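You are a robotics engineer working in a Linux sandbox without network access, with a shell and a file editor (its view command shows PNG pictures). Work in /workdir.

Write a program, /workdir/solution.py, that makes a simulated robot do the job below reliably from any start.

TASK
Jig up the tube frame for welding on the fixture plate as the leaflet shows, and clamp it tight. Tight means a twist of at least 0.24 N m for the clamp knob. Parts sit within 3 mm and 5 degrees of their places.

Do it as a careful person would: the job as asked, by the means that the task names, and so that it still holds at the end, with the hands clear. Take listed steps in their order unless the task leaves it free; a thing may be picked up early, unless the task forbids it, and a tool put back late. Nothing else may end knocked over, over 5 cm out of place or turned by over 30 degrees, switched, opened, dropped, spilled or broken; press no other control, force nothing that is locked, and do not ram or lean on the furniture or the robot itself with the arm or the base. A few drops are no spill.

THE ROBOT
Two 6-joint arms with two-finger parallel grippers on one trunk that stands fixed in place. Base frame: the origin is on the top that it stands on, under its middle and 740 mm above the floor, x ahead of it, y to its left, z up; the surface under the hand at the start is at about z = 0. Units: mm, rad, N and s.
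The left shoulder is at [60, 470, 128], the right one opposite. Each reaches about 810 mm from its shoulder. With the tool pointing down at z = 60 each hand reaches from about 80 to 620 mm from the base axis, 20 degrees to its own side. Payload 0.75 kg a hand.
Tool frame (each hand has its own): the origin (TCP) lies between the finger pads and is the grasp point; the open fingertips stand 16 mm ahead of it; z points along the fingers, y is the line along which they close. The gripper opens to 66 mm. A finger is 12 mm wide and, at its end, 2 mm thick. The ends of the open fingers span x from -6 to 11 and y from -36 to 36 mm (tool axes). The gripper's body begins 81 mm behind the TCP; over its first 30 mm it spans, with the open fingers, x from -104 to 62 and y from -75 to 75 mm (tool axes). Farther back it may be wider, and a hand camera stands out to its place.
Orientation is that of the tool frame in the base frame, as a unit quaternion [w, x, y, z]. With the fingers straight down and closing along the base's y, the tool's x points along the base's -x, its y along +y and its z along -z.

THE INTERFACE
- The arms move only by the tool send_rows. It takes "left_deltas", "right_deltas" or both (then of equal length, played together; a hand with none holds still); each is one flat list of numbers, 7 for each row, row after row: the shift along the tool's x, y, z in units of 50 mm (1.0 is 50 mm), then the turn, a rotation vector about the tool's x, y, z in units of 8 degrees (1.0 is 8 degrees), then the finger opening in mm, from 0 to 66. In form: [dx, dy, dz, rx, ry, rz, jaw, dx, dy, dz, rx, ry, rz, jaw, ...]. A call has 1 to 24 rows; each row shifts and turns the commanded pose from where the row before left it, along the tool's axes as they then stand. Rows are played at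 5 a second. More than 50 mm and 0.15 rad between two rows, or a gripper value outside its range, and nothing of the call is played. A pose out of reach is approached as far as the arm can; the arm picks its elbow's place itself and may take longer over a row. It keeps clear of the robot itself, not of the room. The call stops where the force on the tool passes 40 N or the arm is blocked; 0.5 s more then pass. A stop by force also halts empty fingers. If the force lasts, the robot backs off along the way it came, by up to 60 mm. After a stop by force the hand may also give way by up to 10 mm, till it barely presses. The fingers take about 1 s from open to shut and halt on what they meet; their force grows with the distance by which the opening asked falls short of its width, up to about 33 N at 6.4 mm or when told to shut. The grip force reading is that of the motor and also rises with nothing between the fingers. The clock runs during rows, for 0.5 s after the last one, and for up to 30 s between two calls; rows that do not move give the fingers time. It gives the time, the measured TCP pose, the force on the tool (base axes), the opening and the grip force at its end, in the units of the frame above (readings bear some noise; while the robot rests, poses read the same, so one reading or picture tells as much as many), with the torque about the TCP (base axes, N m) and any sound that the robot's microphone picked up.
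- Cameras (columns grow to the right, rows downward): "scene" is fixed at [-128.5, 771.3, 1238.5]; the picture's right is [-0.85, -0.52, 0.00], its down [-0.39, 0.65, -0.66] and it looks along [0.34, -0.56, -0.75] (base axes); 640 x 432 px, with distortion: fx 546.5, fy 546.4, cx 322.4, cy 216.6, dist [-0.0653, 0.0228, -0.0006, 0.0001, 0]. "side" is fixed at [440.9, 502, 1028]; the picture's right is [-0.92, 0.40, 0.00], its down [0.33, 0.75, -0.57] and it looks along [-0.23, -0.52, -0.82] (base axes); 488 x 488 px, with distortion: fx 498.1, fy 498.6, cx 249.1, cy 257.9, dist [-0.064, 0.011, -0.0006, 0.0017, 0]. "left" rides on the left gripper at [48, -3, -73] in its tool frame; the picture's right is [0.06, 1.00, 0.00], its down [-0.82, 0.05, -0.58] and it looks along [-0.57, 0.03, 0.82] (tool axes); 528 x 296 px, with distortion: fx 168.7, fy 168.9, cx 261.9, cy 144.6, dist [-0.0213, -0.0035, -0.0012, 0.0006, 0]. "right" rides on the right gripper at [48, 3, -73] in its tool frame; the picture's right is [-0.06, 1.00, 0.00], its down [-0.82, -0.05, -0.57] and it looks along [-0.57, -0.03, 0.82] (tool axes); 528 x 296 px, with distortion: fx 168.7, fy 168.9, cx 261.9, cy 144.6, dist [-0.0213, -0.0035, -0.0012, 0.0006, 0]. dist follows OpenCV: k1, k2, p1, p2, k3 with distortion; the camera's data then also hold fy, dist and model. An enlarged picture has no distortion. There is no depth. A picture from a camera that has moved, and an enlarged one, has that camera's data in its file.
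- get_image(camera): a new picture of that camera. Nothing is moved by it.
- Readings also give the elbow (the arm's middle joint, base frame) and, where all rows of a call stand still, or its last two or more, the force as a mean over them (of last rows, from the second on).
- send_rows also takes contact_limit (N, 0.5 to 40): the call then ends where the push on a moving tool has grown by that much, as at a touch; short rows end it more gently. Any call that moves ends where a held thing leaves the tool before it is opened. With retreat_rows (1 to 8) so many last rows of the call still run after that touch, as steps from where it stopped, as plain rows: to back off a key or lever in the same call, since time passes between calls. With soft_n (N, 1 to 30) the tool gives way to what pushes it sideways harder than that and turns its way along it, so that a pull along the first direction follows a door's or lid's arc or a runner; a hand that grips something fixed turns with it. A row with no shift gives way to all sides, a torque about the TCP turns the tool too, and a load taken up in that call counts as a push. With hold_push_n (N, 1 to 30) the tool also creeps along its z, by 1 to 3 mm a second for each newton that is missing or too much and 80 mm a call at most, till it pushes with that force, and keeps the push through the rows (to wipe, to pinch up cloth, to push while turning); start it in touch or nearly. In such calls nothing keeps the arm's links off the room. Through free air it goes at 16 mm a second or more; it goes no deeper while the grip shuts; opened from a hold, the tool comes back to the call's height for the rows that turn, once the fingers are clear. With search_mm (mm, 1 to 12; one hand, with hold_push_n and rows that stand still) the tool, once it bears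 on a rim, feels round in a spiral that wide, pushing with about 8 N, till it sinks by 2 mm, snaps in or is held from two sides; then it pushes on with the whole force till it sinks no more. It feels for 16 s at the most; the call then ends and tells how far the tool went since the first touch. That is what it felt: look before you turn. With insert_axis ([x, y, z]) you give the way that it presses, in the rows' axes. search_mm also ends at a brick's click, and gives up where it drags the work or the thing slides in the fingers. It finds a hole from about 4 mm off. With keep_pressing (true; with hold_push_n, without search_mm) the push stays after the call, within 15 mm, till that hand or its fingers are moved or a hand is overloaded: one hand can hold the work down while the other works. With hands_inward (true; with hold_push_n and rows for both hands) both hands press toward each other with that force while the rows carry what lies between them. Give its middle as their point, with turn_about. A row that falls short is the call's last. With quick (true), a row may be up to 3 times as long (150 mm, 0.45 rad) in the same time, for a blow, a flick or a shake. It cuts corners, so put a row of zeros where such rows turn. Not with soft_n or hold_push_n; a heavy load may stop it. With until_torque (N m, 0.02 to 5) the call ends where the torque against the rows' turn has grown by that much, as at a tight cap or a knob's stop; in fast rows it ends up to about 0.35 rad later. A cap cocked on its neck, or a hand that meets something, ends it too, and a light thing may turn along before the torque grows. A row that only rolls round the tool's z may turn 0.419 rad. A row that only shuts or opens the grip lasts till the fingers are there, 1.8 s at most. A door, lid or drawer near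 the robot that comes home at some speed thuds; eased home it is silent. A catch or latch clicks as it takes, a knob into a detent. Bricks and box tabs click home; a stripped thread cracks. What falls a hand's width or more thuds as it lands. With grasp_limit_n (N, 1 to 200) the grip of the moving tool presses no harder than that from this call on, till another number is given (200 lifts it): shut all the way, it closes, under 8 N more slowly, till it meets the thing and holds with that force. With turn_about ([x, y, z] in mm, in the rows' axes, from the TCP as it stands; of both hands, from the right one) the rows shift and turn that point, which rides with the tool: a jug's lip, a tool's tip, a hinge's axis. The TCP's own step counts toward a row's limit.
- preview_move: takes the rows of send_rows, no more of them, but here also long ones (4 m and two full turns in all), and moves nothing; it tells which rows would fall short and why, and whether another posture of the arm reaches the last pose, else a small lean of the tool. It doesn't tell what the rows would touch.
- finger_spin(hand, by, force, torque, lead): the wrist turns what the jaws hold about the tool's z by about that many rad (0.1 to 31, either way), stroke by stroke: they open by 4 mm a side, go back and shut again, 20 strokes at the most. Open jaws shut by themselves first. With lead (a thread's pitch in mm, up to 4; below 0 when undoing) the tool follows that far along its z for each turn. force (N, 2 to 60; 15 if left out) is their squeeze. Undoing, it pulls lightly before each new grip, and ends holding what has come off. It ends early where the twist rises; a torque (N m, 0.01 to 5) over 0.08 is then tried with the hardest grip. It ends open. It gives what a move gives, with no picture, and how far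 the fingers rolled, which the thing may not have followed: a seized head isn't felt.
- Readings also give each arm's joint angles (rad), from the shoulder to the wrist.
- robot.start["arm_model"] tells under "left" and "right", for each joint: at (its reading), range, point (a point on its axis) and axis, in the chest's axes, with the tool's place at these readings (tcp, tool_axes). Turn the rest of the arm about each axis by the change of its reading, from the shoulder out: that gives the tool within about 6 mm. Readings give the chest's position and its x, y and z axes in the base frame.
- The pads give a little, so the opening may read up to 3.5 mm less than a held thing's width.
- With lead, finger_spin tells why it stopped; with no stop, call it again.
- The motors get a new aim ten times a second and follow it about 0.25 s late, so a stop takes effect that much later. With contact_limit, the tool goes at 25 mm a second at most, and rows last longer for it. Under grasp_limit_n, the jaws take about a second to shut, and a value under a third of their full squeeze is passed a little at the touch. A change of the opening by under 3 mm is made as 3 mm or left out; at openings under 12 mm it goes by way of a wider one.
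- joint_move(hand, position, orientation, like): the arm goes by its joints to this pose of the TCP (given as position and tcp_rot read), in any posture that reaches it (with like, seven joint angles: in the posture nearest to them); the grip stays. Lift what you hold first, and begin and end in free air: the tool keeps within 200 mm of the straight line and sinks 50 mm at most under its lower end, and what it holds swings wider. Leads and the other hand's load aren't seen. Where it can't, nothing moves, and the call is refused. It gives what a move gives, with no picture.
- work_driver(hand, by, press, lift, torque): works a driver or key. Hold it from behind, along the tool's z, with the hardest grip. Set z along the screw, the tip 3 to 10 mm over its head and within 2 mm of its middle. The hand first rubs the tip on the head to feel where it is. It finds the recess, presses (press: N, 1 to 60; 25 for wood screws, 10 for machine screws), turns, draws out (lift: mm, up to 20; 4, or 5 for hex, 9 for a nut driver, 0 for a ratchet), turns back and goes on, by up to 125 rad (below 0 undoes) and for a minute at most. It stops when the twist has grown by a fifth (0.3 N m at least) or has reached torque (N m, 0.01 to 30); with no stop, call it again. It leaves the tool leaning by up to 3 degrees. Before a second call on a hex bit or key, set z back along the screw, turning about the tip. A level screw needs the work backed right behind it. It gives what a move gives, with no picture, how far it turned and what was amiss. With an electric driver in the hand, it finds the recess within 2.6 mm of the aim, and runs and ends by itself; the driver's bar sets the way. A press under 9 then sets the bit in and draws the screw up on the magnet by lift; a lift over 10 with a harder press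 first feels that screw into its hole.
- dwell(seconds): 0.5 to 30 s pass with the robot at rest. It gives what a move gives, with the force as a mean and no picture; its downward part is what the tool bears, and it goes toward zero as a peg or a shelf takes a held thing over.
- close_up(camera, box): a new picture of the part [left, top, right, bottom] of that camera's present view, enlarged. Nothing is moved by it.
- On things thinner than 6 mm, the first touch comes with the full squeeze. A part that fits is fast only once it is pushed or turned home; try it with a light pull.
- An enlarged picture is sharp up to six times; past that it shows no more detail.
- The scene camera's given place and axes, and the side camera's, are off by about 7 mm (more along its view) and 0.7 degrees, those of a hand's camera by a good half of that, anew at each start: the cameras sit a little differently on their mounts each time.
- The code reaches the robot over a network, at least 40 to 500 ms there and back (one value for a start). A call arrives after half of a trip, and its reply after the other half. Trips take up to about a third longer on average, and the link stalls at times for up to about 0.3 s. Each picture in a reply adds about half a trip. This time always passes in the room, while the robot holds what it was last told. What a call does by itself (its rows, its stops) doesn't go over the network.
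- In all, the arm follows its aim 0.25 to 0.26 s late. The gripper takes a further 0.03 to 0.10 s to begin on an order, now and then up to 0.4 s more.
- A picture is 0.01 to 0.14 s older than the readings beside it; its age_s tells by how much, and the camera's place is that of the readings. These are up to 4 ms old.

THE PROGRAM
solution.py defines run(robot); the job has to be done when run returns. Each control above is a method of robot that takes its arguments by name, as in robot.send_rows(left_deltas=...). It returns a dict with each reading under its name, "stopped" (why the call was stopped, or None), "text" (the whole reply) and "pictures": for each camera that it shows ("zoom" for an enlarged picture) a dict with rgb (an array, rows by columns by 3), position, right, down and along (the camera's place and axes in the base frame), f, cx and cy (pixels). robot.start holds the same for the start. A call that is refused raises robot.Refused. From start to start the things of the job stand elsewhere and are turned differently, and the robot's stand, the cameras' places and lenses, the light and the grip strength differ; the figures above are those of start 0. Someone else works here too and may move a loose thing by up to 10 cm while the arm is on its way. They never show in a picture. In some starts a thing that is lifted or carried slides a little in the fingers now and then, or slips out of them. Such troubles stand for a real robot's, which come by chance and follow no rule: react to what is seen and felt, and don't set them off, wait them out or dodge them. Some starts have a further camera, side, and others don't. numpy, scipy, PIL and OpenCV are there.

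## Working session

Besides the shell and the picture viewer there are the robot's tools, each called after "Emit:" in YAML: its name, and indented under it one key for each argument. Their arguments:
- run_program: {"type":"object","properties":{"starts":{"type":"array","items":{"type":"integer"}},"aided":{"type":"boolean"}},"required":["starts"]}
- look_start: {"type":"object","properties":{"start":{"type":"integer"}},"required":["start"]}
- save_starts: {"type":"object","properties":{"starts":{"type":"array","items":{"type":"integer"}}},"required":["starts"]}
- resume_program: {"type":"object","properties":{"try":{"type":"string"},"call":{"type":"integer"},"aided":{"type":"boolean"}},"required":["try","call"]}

Start 0 reads:
time: 0.0
left_position: [396.3, 470.8, 261.2]
left_tcp_rot: [-0.005, 0.0, 1.0, -0.001]
left_force: [0.1, -0.6, 0.5]
left_moment: [0.01, 0.01, 0.01]
left_finger_gap: 66.0
left_finger_force: 0.1
left_joint angles: [-0.002, -0.065, 0.0, 1.538, 0.002, 1.681, -0.003]
left_elbow: [100.1, 469.9, 430.8]
right_position: [307.5, -478.7, 265.5]
right_tcp_rot: [-0.003, 0.001, 1.0, -0.001]
right_force: [0.4, -0.1, 0.6]
right_moment: [-0.01, -0.01, 0.0]
right_finger_gap: 66.0
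right_finger_force: 0.0
right_joint angles: [-0.035, -0.356, 0.0, 1.81, -0.002, 1.696, -0.035]
right_elbow: [11.1, -468.3, 430.1]
chest position: [0.4, 0.1, 128.0]
chest axes: [[1.0, 0.0004, 0.0], [-0.0004, 1.0, 0.0], [0.0, 0.0, 1.0]]
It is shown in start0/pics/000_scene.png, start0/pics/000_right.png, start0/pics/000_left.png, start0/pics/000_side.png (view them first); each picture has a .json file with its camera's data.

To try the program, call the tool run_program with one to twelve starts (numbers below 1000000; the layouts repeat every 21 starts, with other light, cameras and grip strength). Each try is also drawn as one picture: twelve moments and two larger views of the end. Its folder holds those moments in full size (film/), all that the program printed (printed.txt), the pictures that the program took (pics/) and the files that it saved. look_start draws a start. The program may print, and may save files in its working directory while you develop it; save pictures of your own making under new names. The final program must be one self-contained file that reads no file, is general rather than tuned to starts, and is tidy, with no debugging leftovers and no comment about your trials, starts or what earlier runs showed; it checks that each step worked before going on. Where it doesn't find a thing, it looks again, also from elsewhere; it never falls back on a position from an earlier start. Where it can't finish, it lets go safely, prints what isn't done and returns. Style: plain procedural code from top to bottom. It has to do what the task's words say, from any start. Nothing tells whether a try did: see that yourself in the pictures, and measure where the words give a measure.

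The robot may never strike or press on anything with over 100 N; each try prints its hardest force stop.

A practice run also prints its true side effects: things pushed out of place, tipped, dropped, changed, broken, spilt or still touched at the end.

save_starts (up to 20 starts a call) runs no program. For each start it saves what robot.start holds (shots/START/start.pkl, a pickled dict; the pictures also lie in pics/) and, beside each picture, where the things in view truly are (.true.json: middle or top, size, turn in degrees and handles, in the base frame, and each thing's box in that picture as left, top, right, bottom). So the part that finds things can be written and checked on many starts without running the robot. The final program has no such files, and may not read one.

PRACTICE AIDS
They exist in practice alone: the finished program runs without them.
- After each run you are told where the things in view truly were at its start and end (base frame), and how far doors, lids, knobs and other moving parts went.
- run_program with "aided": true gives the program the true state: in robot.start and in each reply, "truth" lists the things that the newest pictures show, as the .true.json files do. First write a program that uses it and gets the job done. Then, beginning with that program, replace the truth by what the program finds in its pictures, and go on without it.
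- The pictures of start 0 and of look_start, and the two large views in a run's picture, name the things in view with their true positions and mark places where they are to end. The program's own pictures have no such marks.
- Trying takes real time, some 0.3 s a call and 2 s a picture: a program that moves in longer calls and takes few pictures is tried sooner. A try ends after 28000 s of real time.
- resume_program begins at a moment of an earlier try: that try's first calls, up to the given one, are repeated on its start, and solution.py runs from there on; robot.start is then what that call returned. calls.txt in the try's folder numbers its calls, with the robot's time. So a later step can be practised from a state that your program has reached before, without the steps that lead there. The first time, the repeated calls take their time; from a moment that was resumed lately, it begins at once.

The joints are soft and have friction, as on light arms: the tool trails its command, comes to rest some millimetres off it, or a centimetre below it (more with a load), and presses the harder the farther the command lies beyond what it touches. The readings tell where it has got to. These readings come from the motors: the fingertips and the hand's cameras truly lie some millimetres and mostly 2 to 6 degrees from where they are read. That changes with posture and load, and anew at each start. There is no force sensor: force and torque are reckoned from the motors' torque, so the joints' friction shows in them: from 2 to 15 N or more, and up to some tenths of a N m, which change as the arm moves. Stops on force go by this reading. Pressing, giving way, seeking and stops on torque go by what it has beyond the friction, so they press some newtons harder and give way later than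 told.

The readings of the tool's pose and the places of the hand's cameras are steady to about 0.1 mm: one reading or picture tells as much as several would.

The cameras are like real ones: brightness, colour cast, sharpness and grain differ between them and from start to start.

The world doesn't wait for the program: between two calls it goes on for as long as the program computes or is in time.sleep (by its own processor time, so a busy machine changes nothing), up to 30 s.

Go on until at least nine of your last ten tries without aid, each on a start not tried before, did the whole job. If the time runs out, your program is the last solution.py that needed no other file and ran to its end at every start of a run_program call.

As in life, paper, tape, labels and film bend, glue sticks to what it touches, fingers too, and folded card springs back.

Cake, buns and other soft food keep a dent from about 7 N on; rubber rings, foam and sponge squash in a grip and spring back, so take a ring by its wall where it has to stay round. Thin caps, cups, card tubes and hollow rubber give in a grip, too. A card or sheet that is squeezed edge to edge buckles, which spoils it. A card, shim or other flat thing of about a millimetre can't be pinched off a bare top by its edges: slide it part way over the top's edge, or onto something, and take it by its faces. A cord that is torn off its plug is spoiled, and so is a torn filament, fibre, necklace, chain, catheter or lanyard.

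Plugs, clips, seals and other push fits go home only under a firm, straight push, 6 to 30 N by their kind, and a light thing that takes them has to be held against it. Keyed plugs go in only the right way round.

```bash
cd /workdir; ls -laR . | head -50; cat start0/pics/*.json; nproc; free -g; python3 -V; pip list 2>/dev/null
```

```text
.:
total 16
drwxr-xr-x  4 agent agent 4096 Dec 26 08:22 .
drwxr-xr-x 22 root  root  4096 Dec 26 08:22 ..
drwxr-xr-x  2 agent agent 4096 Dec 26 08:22 pics
drwxr-xr-x  3 agent agent 4096 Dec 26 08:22 start0

./pics:
total 8
drwxr-xr-x 2 agent agent 4096 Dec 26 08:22 .
drwxr-xr-x 4 agent agent 4096 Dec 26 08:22 ..

./start0:
total 12
drwxr-xr-x 3 agent agent 4096 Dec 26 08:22 .
drwxr-xr-x 4 agent agent 4096 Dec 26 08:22 ..
drwxr-xr-x 2 agent agent 4096 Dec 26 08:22 pics

./start0/pics:
total 1232
drwxr-xr-x 2 agent agent   4096 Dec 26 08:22 .
drwxr-xr-x 3 agent agent   4096 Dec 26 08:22 ..
-rw-r--r-- 1 agent agent    276 Jan  1  1970 000_left.json
-rw-r--r-- 1 agent agent 264261 Jan  1  1970 000_left.png
-rw-r--r-- 1 agent agent    276 Jan  1  1970 000_right.json
-rw-r--r-- 1 agent agent 207774 Jan  1  1970 000_right.png
-rw-r--r-- 1 agent agent    277 Jan  1  1970 000_scene.json
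-rw-r--r-- 1 agent agent 397752 Jan  1  1970 000_scene.png
-rw-r--r-- 1 agent agent    273 Jan  1  1970 000_side.json
-rw-r--r-- 1 agent agent 360154 Jan  1  1970 000_side.png
{"position": [348.8, 467.6, 334.9], "right": [-0.0579, 0.9983, -0.0014], "down": [0.8221, 0.0485, 0.5674], "along": [0.5664, 0.0318, -0.8235], "f": 168.7, "cx": 261.9, "cy": 144.6, "fy": 168.9, "dist": [-0.0213, -0.0035, -0.0012, 0.0006, 0], "model": "radial", "age_s": 0.048}{"position": [260.9, -475.0, 338.6], "right": [0.0622, 0.9981, -0.0021], "down": [0.8202, -0.05, 0.5698], "along": [0.5687, -0.0372, -0.8218], "f": 168.7, "cx": 261.9, "cy": 144.6, "fy": 168.9, "dist": [-0.0213, -0.0035, -0.0012, 0.0006, 0], "model": "radial", "age_s": 0.022}{"position": [-128.5, 771.3, 1238.5], "right": [-0.8549, -0.5189, 0.0], "down": [-0.3915, 0.6451, -0.6562], "along": [0.3405, -0.5609, -0.7546], "f": 546.5, "cx": 322.4, "cy": 216.6, "fy": 546.4, "dist": [-0.0653, 0.0228, -0.0006, 0.0001, 0], "model": "radial", "age_s": 0.045}{"position": [440.9, 502.0, 1028.0], "right": [-0.9166, 0.3997, 0.0], "down": [0.3289, 0.7541, -0.5685], "along": [-0.2272, -0.5211, -0.8227], "f": 498.1, "cx": 249.1, "cy": 257.9, "fy": 498.6, "dist": [-0.064, 0.011, -0.0006, 0.0017, 0], "model": "radial", "age_s": 0.046}2
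               total        used        free      shared  buff/cache   available
Mem:               3           0           3           0           0           3
Swap:              0           0           0
Python 3.13.15
```

View /workdir/start0/pics/000_scene.png

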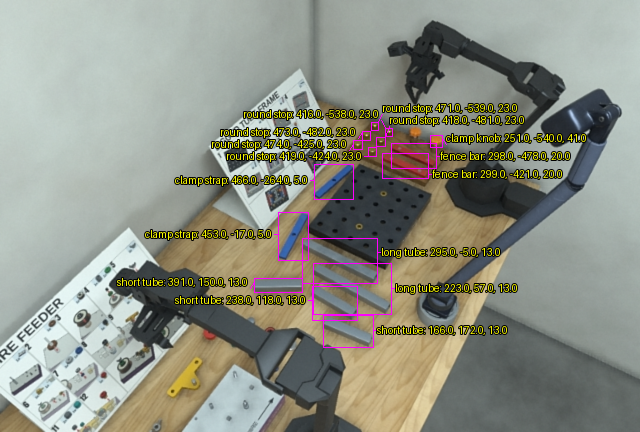

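View /workdir/start0/pics/000_side.png

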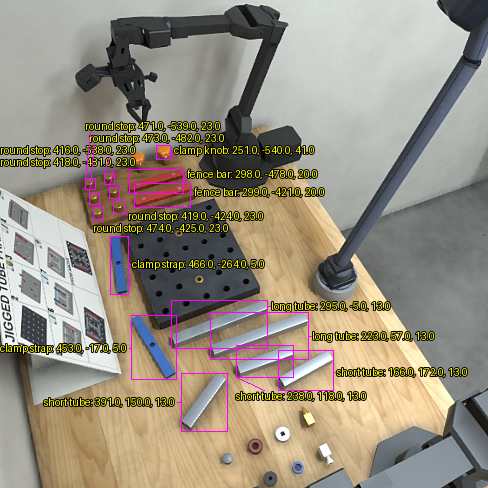

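View /workdir/start0/pics/000_left.png

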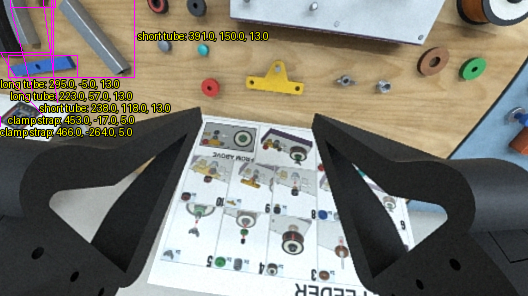

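View /workdir/start0/pics/000_right.png

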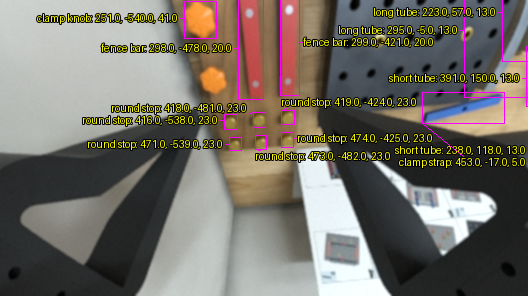

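Emit:
save_starts:
  starts: [0,1,2,3,4,5,6,7,8,9,10,11,12,13,14,15,16,17,18,19]

```text
shots/0: start.pkl, pics/000_scene.true.json, pics/000_right.true.json, pics/000_left.true.json, pics/000_side.true.json
shots/1: start.pkl, pics/000_scene.true.json, pics/000_right.true.json, pics/000_left.true.json, pics/000_side.true.json
shots/2: start.pkl, pics/000_scene.true.json, pics/000_right.true.json, pics/000_left.true.json, pics/000_side.true.json
shots/3: start.pkl, pics/000_scene.true.json, pics/000_right.true.json, pics/000_left.true.json, pics/000_side.true.json
shots/4: start.pkl, pics/000_scene.true.json, pics/000_right.true.json, pics/000_left.true.json, pics/000_side.true.json
shots/5: start.pkl, pics/000_scene.true.json, pics/000_right.true.json, pics/000_left.true.json, pics/000_side.true.json
shots/6: start.pkl, pics/000_scene.true.json, pics/000_right.true.json, pics/000_left.true.json, pics/000_side.true.json
shots/7: start.pkl, pics/000_scene.true.json, pics/000_right.true.json, pics/000_left.true.json, pics/000_side.true.json
shots/8: start.pkl, pics/000_scene.true.json, pics/000_right.true.json, pics/000_left.true.json, pics/000_side.true.json
shots/9: start.pkl, pics/000_scene.true.json, pics/000_right.true.json, pics/000_left.true.json, pics/000_side.true.json
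shots/10: start.pkl, pics/000_scene.true.json, pics/000_right.true.json, pics/000_left.true.json, pics/000_side.true.json
shots/11: start.pkl, pics/000_scene.true.json, pics/000_right.true.json, pics/000_left.true.json, pics/000_side.true.json
shots/12: start.pkl, pics/000_scene.true.json, pics/000_right.true.json, pics/000_left.true.json, pics/000_side.true.json
shots/13: start.pkl, pics/000_scene.true.json, pics/000_right.true.json, pics/000_left.true.json, pics/000_side.true.json
shots/14: start.pkl, pics/000_scene.true.json, pics/000_right.true.json, pics/000_left.true.json, pics/000_side.true.json
shots/15: start.pkl, pics/000_scene.true.json, pics/000_right.true.json, pics/000_left.true.json, pics/000_side.true.json
shots/16: start.pkl, pics/000_scene.true.json, pics/000_right.true.json, pics/000_left.true.json, pics/000_side.true.json
shots/17: start.pkl, pics/000_scene.true.json, pics/000_right.true.json, pics/000_left.true.json, pics/000_side.true.json
shots/18: start.pkl, pics/000_scene.true.json, pics/000_right.true.json, pics/000_left.true.json, pics/000_side.true.json
shots/19: start.pkl, pics/000_scene.true.json, pics/000_right.true.json, pics/000_left.true.json, pics/000_side.true.json
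```

```bash
cd /workdir; ls -R shots | head -40; python3 -c "import numpy, scipy, cv2, PIL; print(numpy.__version__, scipy.__version__, cv2.__version__, PIL.__version__)"; python3 -c "import matplotlib; print(matplotlib.__version__)"; which gcc g++; python3 -c "import torch"
```

```text
shots:
0
1
10
11
12
13
14
15
16
17
18
19
2
3
4
5
6
7
8
9

shots/0:
pics
start.pkl

shots/0/pics:
000_left.json
000_left.png
000_left.true.json
000_right.json
000_right.png
000_right.true.json
000_scene.json
000_scene.png
000_scene.true.json
000_side.json
000_side.png
000_side.true.json

2.3.5 1.16.1 4.12.0 12.3.0Traceback (most recent call last):
  File "<string>", line 1, in <module>
    import matplotlib; print(matplotlib.__version__)
    ^^^^^^^^^^^^^^^^^
ModuleNotFoundError: No module named 'matplotlib'
which: no gcc in (/usr/local/sbin:/usr/local/bin:/usr/sbin:/usr/bin:/sbin:/bin)
which: no g++ in (/usr/local/sbin:/usr/local/bin:/usr/sbin:/usr/bin:/sbin:/bin)
Traceback (most recent call last):
  File "<string>", line 1, in <module>
    import torch
ModuleNotFoundError: No module named 'torch'
```

```bash
cd /workdir; cat shots/0/pics/000_scene.true.json; echo; python3 -c "
import pickle
s=pickle.load(open('shots/0/start.pkl','rb'))
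for k,v in s.items():
    if k=='pictures':
        for c,p in v.items():
            print(c,{a:(b if a!='rgb' else b.shape) for a,b in p.items()})
    else: print(k,repr(v))
"
```

```text
{"time_s": 0.0, "things": [{"name": "round stop", "centre": [419.0, -424.0, 23.0], "size": [24.0, 24.0, 34.0], "yaw": -91.0, "tilt": 0, "foot_top_z": [6.0, 40.0], "box": [368, 147, 376, 156]}, {"name": "round stop", "centre": [418.0, -481.0, 23.0], "size": [24.0, 24.0, 34.0], "yaw": -91.0, "tilt": 0, "foot_top_z": [6.0, 40.0], "box": [376, 137, 385, 146]}, {"name": "round stop", "centre": [416.0, -538.0, 23.0], "size": [24.0, 24.0, 34.0], "yaw": -91.0, "tilt": 0, "foot_top_z": [6.0, 40.0], "box": [385, 128, 392, 136]}, {"name": "round stop", "centre": [474.0, -425.0, 23.0], "size": [24.0, 24.0, 34.0], "yaw": -91.0, "tilt": 0, "foot_top_z": [6.0, 40.0], "box": [353, 140, 362, 149]}, {"name": "round stop", "centre": [473.0, -482.0, 23.0], "size": [24.0, 24.0, 34.0], "yaw": -91.0, "tilt": 0, "foot_top_z": [6.0, 40.0], "box": [362, 131, 370, 140]}, {"name": "round stop", "centre": [471.0, -539.0, 23.0], "size": [24.0, 24.0, 34.0], "yaw": -91.0, "tilt": 0, "foot_top_z": [6.0, 40.0], "box": [371, 122, 378, 130]}, {"name": "fence bar", "centre": [299.0, -421.0, 20.0], "size": [24.0, 150.0, 27.0], "yaw": -91.0, "tilt": 0, "foot_top_z": [6.0, 33.0], "box": [382, 153, 428, 178]}, {"name": "fence bar", "centre": [298.0, -478.0, 20.0], "size": [24.0, 150.0, 27.0], "yaw": -91.0, "tilt": 0, "foot_top_z": [6.0, 33.0], "box": [391, 143, 436, 168]}, {"name": "long tube", "centre": [295.0, -5.0, 13.0], "size": [224.0, 25.0, 25.0], "yaw": 0.0, "tilt": 0, "foot_top_z": [0.0, 25.0], "box": [302, 238, 377, 283]}, {"name": "long tube", "centre": [223.0, 57.0, 13.0], "size": [224.0, 25.0, 25.0], "yaw": -2.0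, "tilt": 0, "foot_top_z": [0.0, 25.0], "box": [313, 263, 391, 314]}, {"name": "short tube", "centre": [238.0, 118.0, 13.0], "size": [124.0, 25.0, 25.0], "yaw": -3.0, "tilt": 0, "foot_top_z": [0.0, 25.0], "box": [312, 286, 357, 320]}, {"name": "short tube", "centre": [391.0, 150.0, 13.0], "size": [124.0, 25.0, 25.0], "yaw": 33.0, "tilt": 0, "foot_top_z": [0.0, 25.0], "box": [254, 278, 302, 292]}, {"name": "short tube", "centre": [166.0, 172.0, 13.0], "size": [124.0, 25.0, 25.0], "yaw": 6.0, "tilt": 0, "foot_top_z": [0.0, 25.0], "box": [323, 315, 373, 347]}, {"name": "clamp strap", "centre": [453.0, -17.0, 5.0], "size": [170.0, 22.0, 10.0], "yaw": -79.0, "tilt": 0, "foot_top_z": [0.0, 10.0], "box": [278, 212, 308, 260]}, {"name": "clamp strap", "centre": [466.0, -264.0, 5.0], "size": [170.0, 22.0, 10.0], "yaw": -99.0, "tilt": 0, "foot_top_z": [0.0, 10.0], "box": [314, 164, 353, 199]}, {"name": "clamp knob", "centre": [251.0, -540.0, 41.0], "size": [36.0, 36.0, 68.0], "yaw": -91.0, "tilt": 0, "foot_top_z": [7.0, 75.0], "box": [430, 135, 442, 147]}]}
stopped None
text 'time: 0.0\nleft_position: [396.3, 470.8, 261.2]\nleft_tcp_rot: [-0.005, 0.0, 1.0, -0.001]\nleft_force: [0.1, -0.6, 0.5]\nleft_moment: [0.01, 0.01, 0.01]\nleft_finger_gap: 66.0\nleft_finger_force: 0.1\nleft_joint angles: [-0.002, -0.065, 0.0, 1.538, 0.002, 1.681, -0.003]\nleft_elbow: [100.1, 469.9, 430.8]\nright_position: [307.5, -478.7, 265.5]\nright_tcp_rot: [-0.003, 0.001, 1.0, -0.001]\nright_force: [0.4, -0.1, 0.6]\nright_moment: [-0.01, -0.01, 0.0]\nright_finger_gap: 66.0\nright_finger_force: 0.0\nright_joint angles: [-0.035, -0.356, 0.0, 1.81, -0.002, 1.696, -0.035]\nright_elbow: [11.1, -468.3, 430.1]\nchest position: [0.4, 0.1, 128.0]\nchest axes: [[1.0, 0.0004, 0.0], [-0.0004, 1.0, 0.0], [0.0, 0.0, 1.0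]]'
time 0.0
left_position [396.3, 470.8, 261.2]
left_tcp_rot [-0.005, 0.0, 1.0, -0.001]
left_force [0.1, -0.6, 0.5]
left_moment [0.01, 0.01, 0.01]
left_finger_gap 66.0
left_finger_force 0.1
left_joint angles [-0.002, -0.065, 0.0, 1.538, 0.002, 1.681, -0.003]
left_elbow [100.1, 469.9, 430.8]
right_position [307.5, -478.7, 265.5]
right_tcp_rot [-0.003, 0.001, 1.0, -0.001]
right_force [0.4, -0.1, 0.6]
right_moment [-0.01, -0.01, 0.0]
right_finger_gap 66.0
right_finger_force 0.0
right_joint angles [-0.035, -0.356, 0.0, 1.81, -0.002, 1.696, -0.035]
right_elbow [11.1, -468.3, 430.1]
chest position [0.4, 0.1, 128.0]
chest axes [[1.0, 0.0004, 0.0], [-0.0004, 1.0, 0.0], [0.0, 0.0, 1.0]]
scene {'position': array([-128.5,  771.3, 1238.5]), 'right': array([-0.8549, -0.5189,  0.    ]), 'down': array([-0.3915,  0.6451, -0.6562]), 'along': array([ 0.3405, -0.5609, -0.7546]), 'f': 546.5, 'cx': 322.4, 'cy': 216.6, 'fy': 546.4, 'dist': array([-0.0653,  0.0228, -0.0006,  0.0001,  0.    ]), 'model': 'radial', 'age_s': 0.045, 'rgb': (432, 640, 3)}
right {'position': array([ 260.9, -475. ,  338.6]), 'right': array([ 0.0622,  0.9981, -0.0021]), 'down': array([ 0.8202, -0.05  ,  0.5698]), 'along': array([ 0.5687, -0.0372, -0.8218]), 'f': 168.7, 'cx': 261.9, 'cy': 144.6, 'fy': 168.9, 'dist': array([-0.0213, -0.0035, -0.0012,  0.0006,  0.    ]), 'model': 'radial', 'age_s': 0.022, 'rgb': (296, 528, 3)}
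left {'position': array([348.8, 467.6, 334.9]), 'right': array([-0.0579,  0.9983, -0.0014]), 'down': array([0.8221, 0.0485, 0.5674]), 'along': array([ 0.5664,  0.0318, -0.8235]), 'f': 168.7, 'cx': 261.9, 'cy': 144.6, 'fy': 168.9, 'dist': array([-0.0213, -0.0035, -0.0012,  0.0006,  0.    ]), 'model': 'radial', 'age_s': 0.048, 'rgb': (296, 528, 3)}
side {'position': array([ 440.9,  502. , 1028. ]), 'right': array([-0.9166,  0.3997,  0.    ]), 'down': array([ 0.3289,  0.7541, -0.5685]), 'along': array([-0.2272, -0.5211, -0.8227]), 'f': 498.1, 'cx': 249.1, 'cy': 257.9, 'fy': 498.6, 'dist': array([-0.064 ,  0.011 , -0.0006,  0.0017,  0.    ]), 'model': 'radial', 'age_s': 0.046, 'rgb': (488, 488, 3)}
arm_model {'left': {'at': [-0.00209, -0.06475, 0.0, 1.53694, 0.0014, 1.68023, -0.00367], 'range': [[-3.05433, 3.05433], [-1.81514, 1.22173], [0.0, 0.0], [0.03491, 3.10669], [-3.05433, 3.05433], [-1.8326, 2.19911], [-3.05433, 3.05433]], 'point': [[60.0, 470.0, -48.0], [60.0, 470.0, 0.0], [60.0, 470.0, 0.0], [100.0, 470.1, 303.3], [299.0, 470.5, 323.0], [398.6, 470.7, 332.8], [397.4, 470.6, 228.1]], 'axis': [[0.0, 0.0, -1.0], [-0.0021, 1.0, 0.0], [0.0, 0.0, 0.0], [-0.0021, 1.0, 0.0], [-0.9951, -0.002, -0.0985], [-0.0019, 1.0, -0.0013], [0.0109, 0.0014, 0.9999]], 'slides': [False, False, False, False, False, False, False], 'tcp': [396.5, 470.4, 133.1], 'tool_axes': [[-0.9999, 0.001, 0.0101], [0.001, 1.0, -0.0014], [-0.0101, -0.0014, -0.9999]]}, 'right': {'at': [-0.03491, -0.3564, 0.0, 1.80956, -0.00157, 1.69646, -0.03473], 'range': [[-3.05433, 3.05433], [-1.81514, 1.22173], [0.0, 0.0], [0.03491, 3.10669], [-3.05433, 3.05433], [-1.8326, 2.19911], [-3.05433, 3.05433]], 'point': [[60.0, -470.0, -48.0], [60.0, -470.0, 0.0], [60.0, -470.0, 0.0], [11.1, -468.3, 302.0], [209.6, -475.2, 325.4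], [308.9, -478.7, 337.2], [308.0, -478.8, 232.5]], 'axis': [[0.0, 0.0, 1.0], [0.035, 0.9994, 0.0], [0.0, 0.0, 0.0], [0.035, 0.9994, 0.0], [0.9925, -0.0347, 0.1175], [0.0352, 0.9994, -0.0015], [-0.0081, -0.0012, -1.0]], 'slides': [False, False, False, False, False, False, False], 'tcp': [307.4, -479.0, 137.5], 'tool_axes': [[-1.0, 0.0013, 0.0073], [0.0013, 1.0, -0.0013], [-0.0073, -0.0012, -1.0]]}}
```

```bash
cd /workdir; mkdir -p v; python3 -c "
from PIL import Image
for g in range(0,20,6):
    W=Image.new('RGB',(640*3,432*2))
    for i in range(6):
        if g+i<20: W.paste(Image.open(f'shots/{g+i}/pics/000_scene.png'),((i%3)*640,(i//3)*432))
    W.save(f'v/scenes{g}.png')
"
```

```text
(no output)
```

View /workdir/v/scenes0.png

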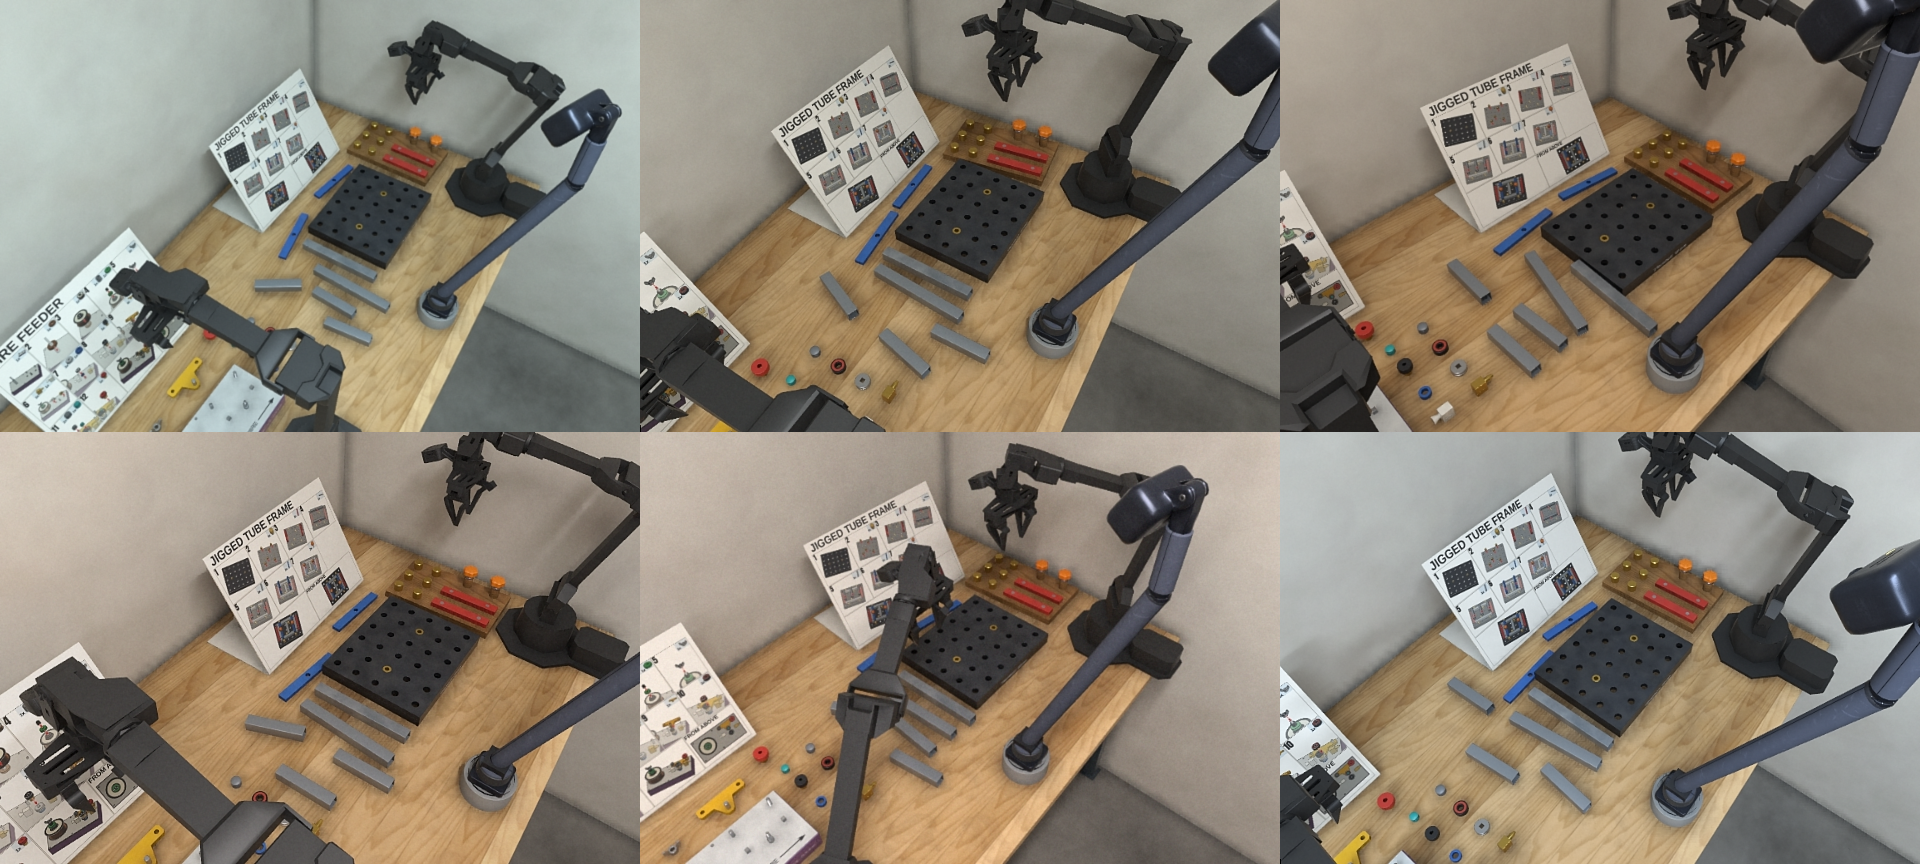

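View /workdir/v/scenes6.png

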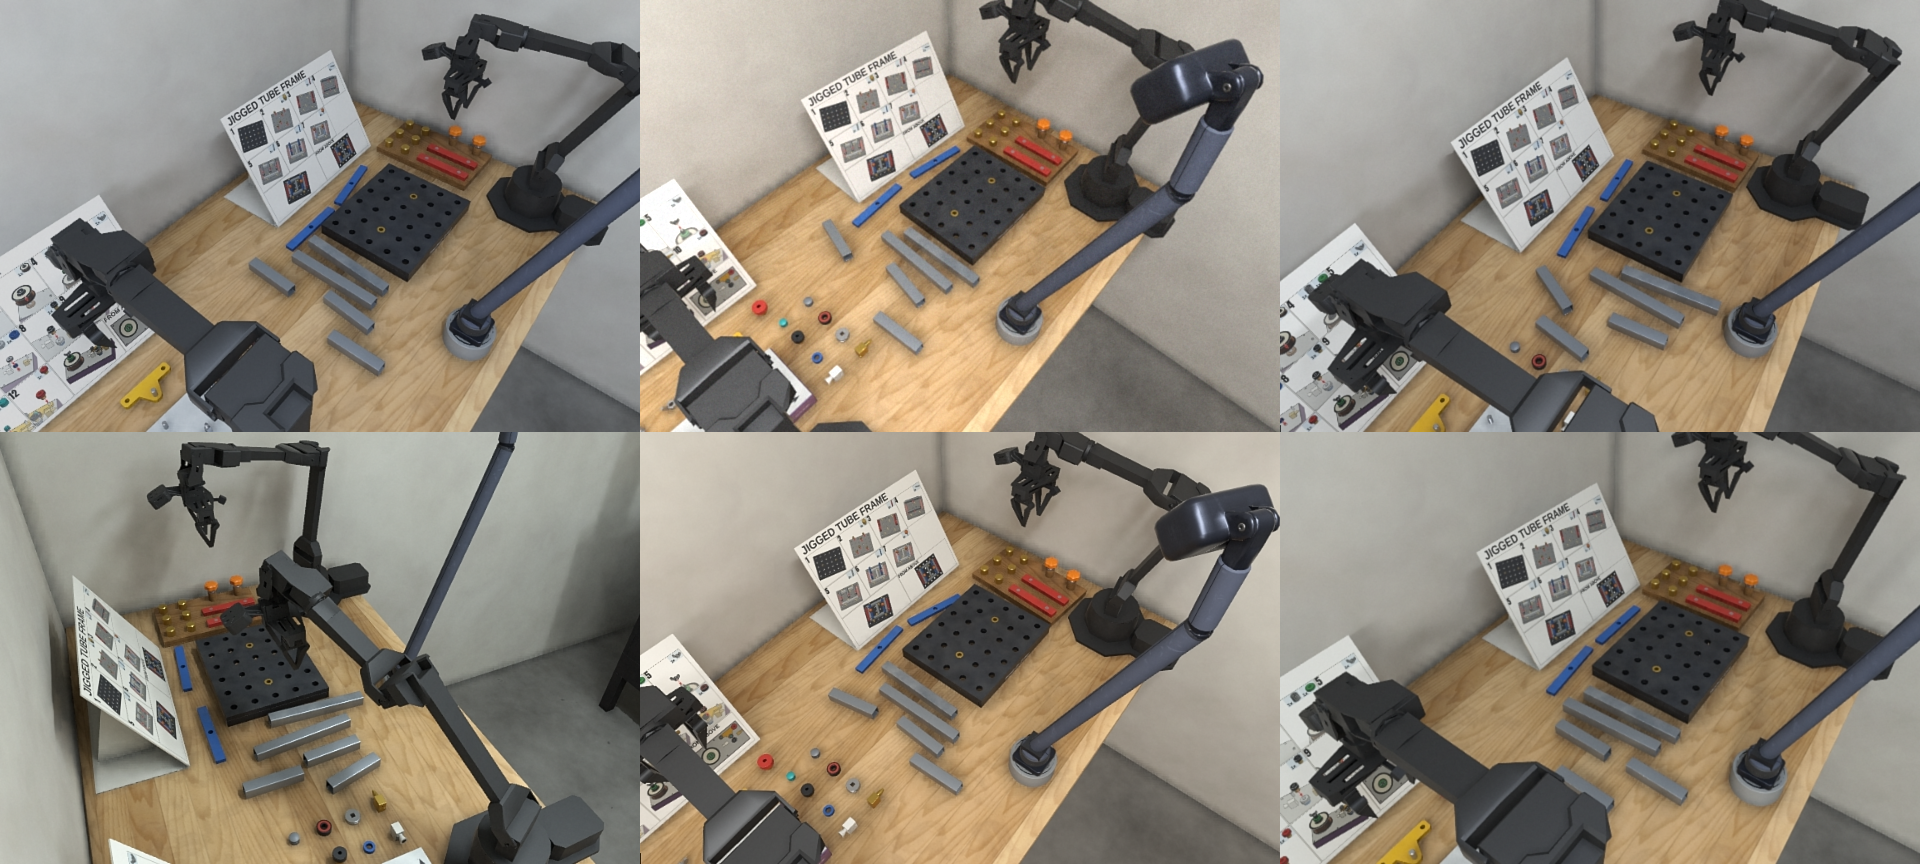

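View /workdir/v/scenes12.png

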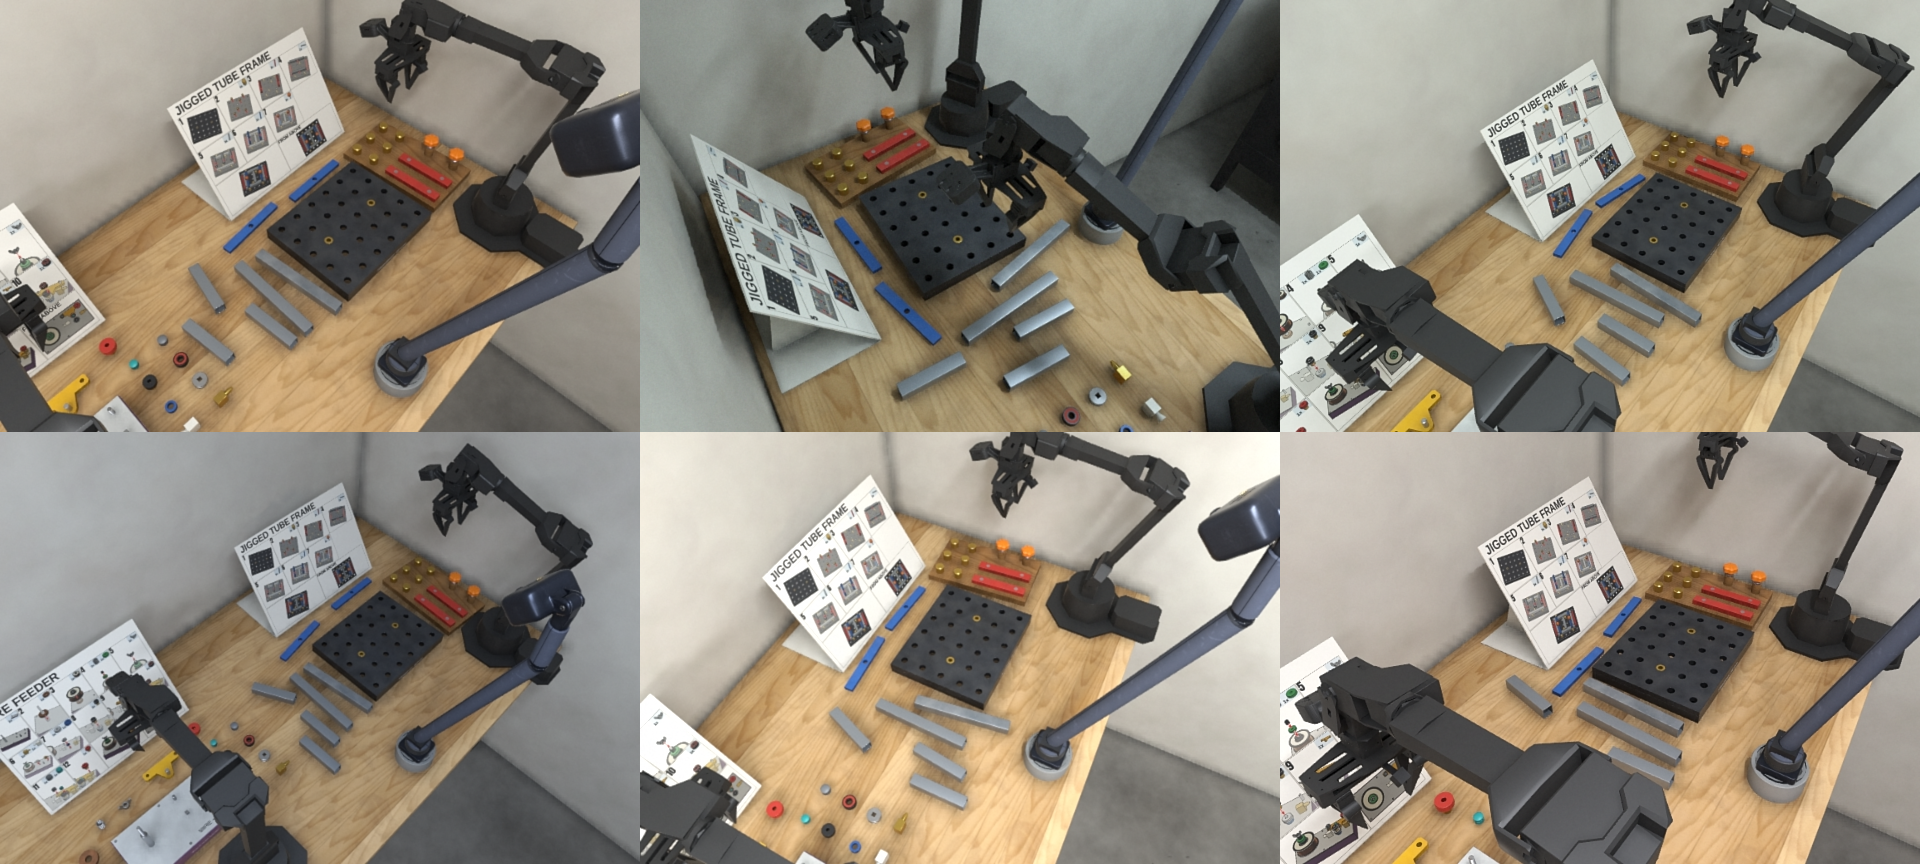

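```bash
cd /workdir; cat > solution.py <<'E'
import numpy as np
from PIL import Image
def run(robot):
    def cu(cam,box,name):
        r=robot.close_up(camera=cam,box=box)
        p=r['pictures']
        print(name,{k:{a:(b if a!='rgb' else b.shape) for a,b in v.items()} for k,v in p.items()})
        print(r['text'])
        Image.fromarray(p['zoom']['rgb']).save(name+'.png')
    cu('scene',[135,35,335,240],'leaf_all')
    cu('scene',[140,80,240,160],'leaf_a')
    cu('scene',[210,45,310,135],'leaf_b')
    cu('scene',[165,120,265,225],'leaf_c')
    cu('scene',[230,100,330,200],'leaf_d')
    cu('scene',[335,110,480,230],'rack')
    cu('scene',[255,160,440,300],'plate')
    print([m for m in dir(robot) if not m.startswith('_')])
E
```

```text
(no output)
```

Emit:
run_program:
  starts: [2]
  aided: true

```text
start 2: the program ran to its end; ended at 3 s after 7 calls; force stops 0; side effects: none; picture: runs/002_start2/film.png
truly, at the start (base frame, mm): round stop middle [404.0, -407.0, 23.0], turned -90.0 degrees; round stop middle [404.0, -464.0, 23.0], turned -90.0 degrees; round stop middle [403.0, -521.0, 23.0], turned -90.0 degrees; round stop middle [459.0, -408.0, 23.0], turned -90.0 degrees; round stop middle [459.0, -465.0, 23.0], turned -90.0 degrees; round stop middle [458.0, -522.0, 23.0], turned -90.0 degrees; fence bar middle [284.0, -406.0, 20.0], turned -90.0 degrees; fence bar middle [284.0, -463.0, 20.0], turned -90.0 degrees; long tube middle [187.0, -33.0, 13.0], turned -2.0 degrees; long tube middle [279.0, 38.0, 13.0], turned -13.0 degrees; short tube middle [232.0, 116.0, 13.0], turned 4.0 degrees; short tube middle [420.0, 146.0, 13.0], turned -1.0 degrees; short tube middle [227.0, 184.0, 13.0], turned 2.0 degrees;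 clamp strap middle [462.0, -31.0, 5.0], turned -83.0 degrees; clamp strap middle [482.0, -252.0, 5.0], turned -96.0 degrees; clamp knob middle [238.0, -526.0, 41.0], turned -90.0 degrees
truly, at the end (base frame, mm): round stop middle [404.0, -407.0, 23.0], turned -90.0 degrees; round stop middle [404.0, -464.0, 23.0], turned -90.0 degrees; round stop middle [403.0, -521.0, 23.0], turned -90.0 degrees; round stop middle [459.0, -408.0, 23.0], turned -90.0 degrees; round stop middle [459.0, -465.0, 23.0], turned -90.0 degrees; round stop middle [458.0, -522.0, 23.0], turned -90.0 degrees; fence bar middle [284.0, -406.0, 20.0], turned -90.0 degrees; fence bar middle [284.0, -463.0, 20.0], turned -90.0 degrees; long tube middle [187.0, -33.0, 13.0], turned -2.0 degrees; long tube middle [279.0, 38.0, 13.0], turned -13.0 degrees; short tube middle [232.0, 116.0, 13.0], turned 4.0 degrees; short tube middle [420.0, 146.0, 13.0], turned -1.0 degrees; short tube middle [227.0, 184.0, 13.0], turned 2.0 degrees; clamp strap middle [462.0, -31.0, 5.0], turned -83.0 degrees; clamp strap middle [482.0, -252.0, 5.0], turned -96.0 degrees; clamp knob middle [238.0, -526.0, 41.0], turned -90.0 degrees
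leaf_all {'zoom': {'position': array([-282.9,  469. ,  865. ]), 'right': array([-0.7156, -0.6985,  0.    ]), 'down': array([-0.4714,  0.4829, -0.738 ]), 'along': array([ 0.5155, -0.5281, -0.6748]), 'f': 1136.9, 'cx': 505.7, 'cy': 385.7, 'age_s': 0.037, 'rgb': (435, 640, 3)}}
2.09 times; it has an f, cx and cy of its own
leaf_a {'zoom': {'position': array([-282.9,  469. ,  865. ]), 'right': array([-0.7156, -0.6985,  0.    ]), 'down': array([-0.4714,  0.4829, -0.738 ]), 'along': array([ 0.5155, -0.5281, -0.6748]), 'f': 2902.7, 'cx': 1033.8, 'cy': 738.3, 'age_s': 0.028, 'rgb': (435, 640, 3)}}
5.35 times; it has an f, cx and cy of its own
leaf_b {'zoom': {'position': array([-282.9,  469. ,  865. ]), 'right': array([-0.7156, -0.6985,  0.    ]), 'down': array([-0.4714,  0.4829, -0.738 ]), 'along': array([ 0.5155, -0.5281, -0.6748]), 'f': 2585.0, 'cx': 619.5, 'cy': 824.2, 'age_s': 0.042, 'rgb': (435, 640, 3)}}
4.76 times; it has an f, cx and cy of its own
leaf_c {'zoom': {'position': array([-282.9,  469. ,  865. ]), 'right': array([-0.7156, -0.6985,  0.    ]), 'down': array([-0.4714,  0.4829, -0.738 ]), 'along': array([ 0.5155, -0.5281, -0.6748]), 'f': 2232.6, 'cx': 764.2, 'cy': 400.1, 'age_s': 0.025, 'rgb': (435, 640, 3)}}
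4.11 times; it has an f, cx and cy of its own
leaf_d {'zoom': {'position': array([-282.9,  469. ,  865. ]), 'right': array([-0.7156, -0.6985,  0.    ]), 'down': array([-0.4714,  0.4829, -0.738 ]), 'along': array([ 0.5155, -0.5281, -0.6748]), 'f': 2349.1, 'cx': 504.3, 'cy': 506.9, 'age_s': 0.039, 'rgb': (435, 640, 3)}}
4.33 times; it has an f, cx and cy of its own
rack {'zoom': {'position': array([-282.9,  469. ,  865. ]), 'right': array([-0.7156, -0.6985,  0.    ]), 'down': array([-0.4714,  0.4829, -0.738 ]), 'along': array([ 0.5155, -0.5281, -0.6748]), 'f': 1953.8, 'cx': 11.5, 'cy': 386.5, 'age_s': 0.043, 'rgb': (435, 640, 3)}}
3.60 times; it has an f, cx and cy of its own
plate {'zoom': {'position': array([-282.9,  469. ,  865. ]), 'right': array([-0.7156, -0.6985,  0.    ]), 'down': array([-0.4714,  0.4829, -0.738 ]), 'along': array([ 0.5155, -0.5281, -0.6748]), 'f': 1679.4, 'cx': 241.7, 'cy': 175.6, 'age_s': 0.031, 'rgb': (435, 640, 3)}}
3.09 times; it has an f, cx and cy of its own
['Refused', 'start']
```

```bash
cd /workdir; find runs -type f | head -50; cat runs/002_start2/calls.txt
```

```text
runs/002_start2/leaf_a.png
runs/002_start2/film/01_0s.png
runs/002_start2/film/03_0s.png
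runs/002_start2/film/11_3s.png
runs/002_start2/film/07_3s.png
runs/002_start2/film/10_3s.png
runs/002_start2/film/06_3s.png
runs/002_start2/film/02_0s.png
runs/002_start2/film/09_3s.png
runs/002_start2/film/00_0s.png
runs/002_start2/film/04_0s.png
runs/002_start2/film/08_3s.png
runs/002_start2/film/05_0s.png
runs/002_start2/calls.txt
runs/002_start2/solution.py
runs/002_start2/leaf_all.png
runs/002_start2/leaf_b.png
runs/002_start2/leaf_d.png
runs/002_start2/printed.txt
runs/002_start2/leaf_c.png
runs/002_start2/plate.png
runs/002_start2/rack.png
runs/002_start2/pics/007_zoom.json
runs/002_start2/pics/004_zoom.png
runs/002_start2/pics/000_scene.png
runs/002_start2/pics/003_zoom.json
runs/002_start2/pics/005_zoom.png
runs/002_start2/pics/000_left.json
runs/002_start2/pics/000_left.png
runs/002_start2/pics/002_zoom.json
runs/002_start2/pics/000_scene.json
runs/002_start2/pics/007_zoom.png
runs/002_start2/pics/000_right.png
runs/002_start2/pics/001_zoom.png
runs/002_start2/pics/001_zoom.json
runs/002_start2/pics/006_zoom.json
runs/002_start2/pics/006_zoom.png
runs/002_start2/pics/004_zoom.json
runs/002_start2/pics/000_side.json
runs/002_start2/pics/003_zoom.png
runs/002_start2/pics/002_zoom.png
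runs/002_start2/pics/005_zoom.json
runs/002_start2/pics/000_right.json
runs/002_start2/pics/000_side.png
runs/002_start2/film.png
1 0.1 s close_up
2 0.6 s close_up
3 1.1 s close_up
4 1.6 s close_up
5 2.0 s close_up
6 2.5 s close_up
7 3.0 s close_up
```

View /workdir/runs/002_start2/leaf_all.png

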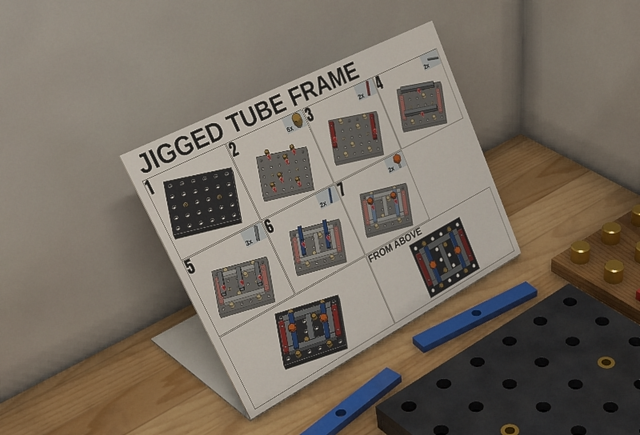

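```bash
cd /workdir; python3 -c "
from PIL import Image
W=Image.new('RGB',(640*3,435*2))
for i,n in enumerate(['leaf_a','leaf_b','rack','leaf_c','leaf_d','plate']):
    W.paste(Image.open(f'runs/002_start2/{n}.png'),((i%3)*640,(i//3)*435))
W.save('v/leaf.png')
"
```

```text
(no output)
```

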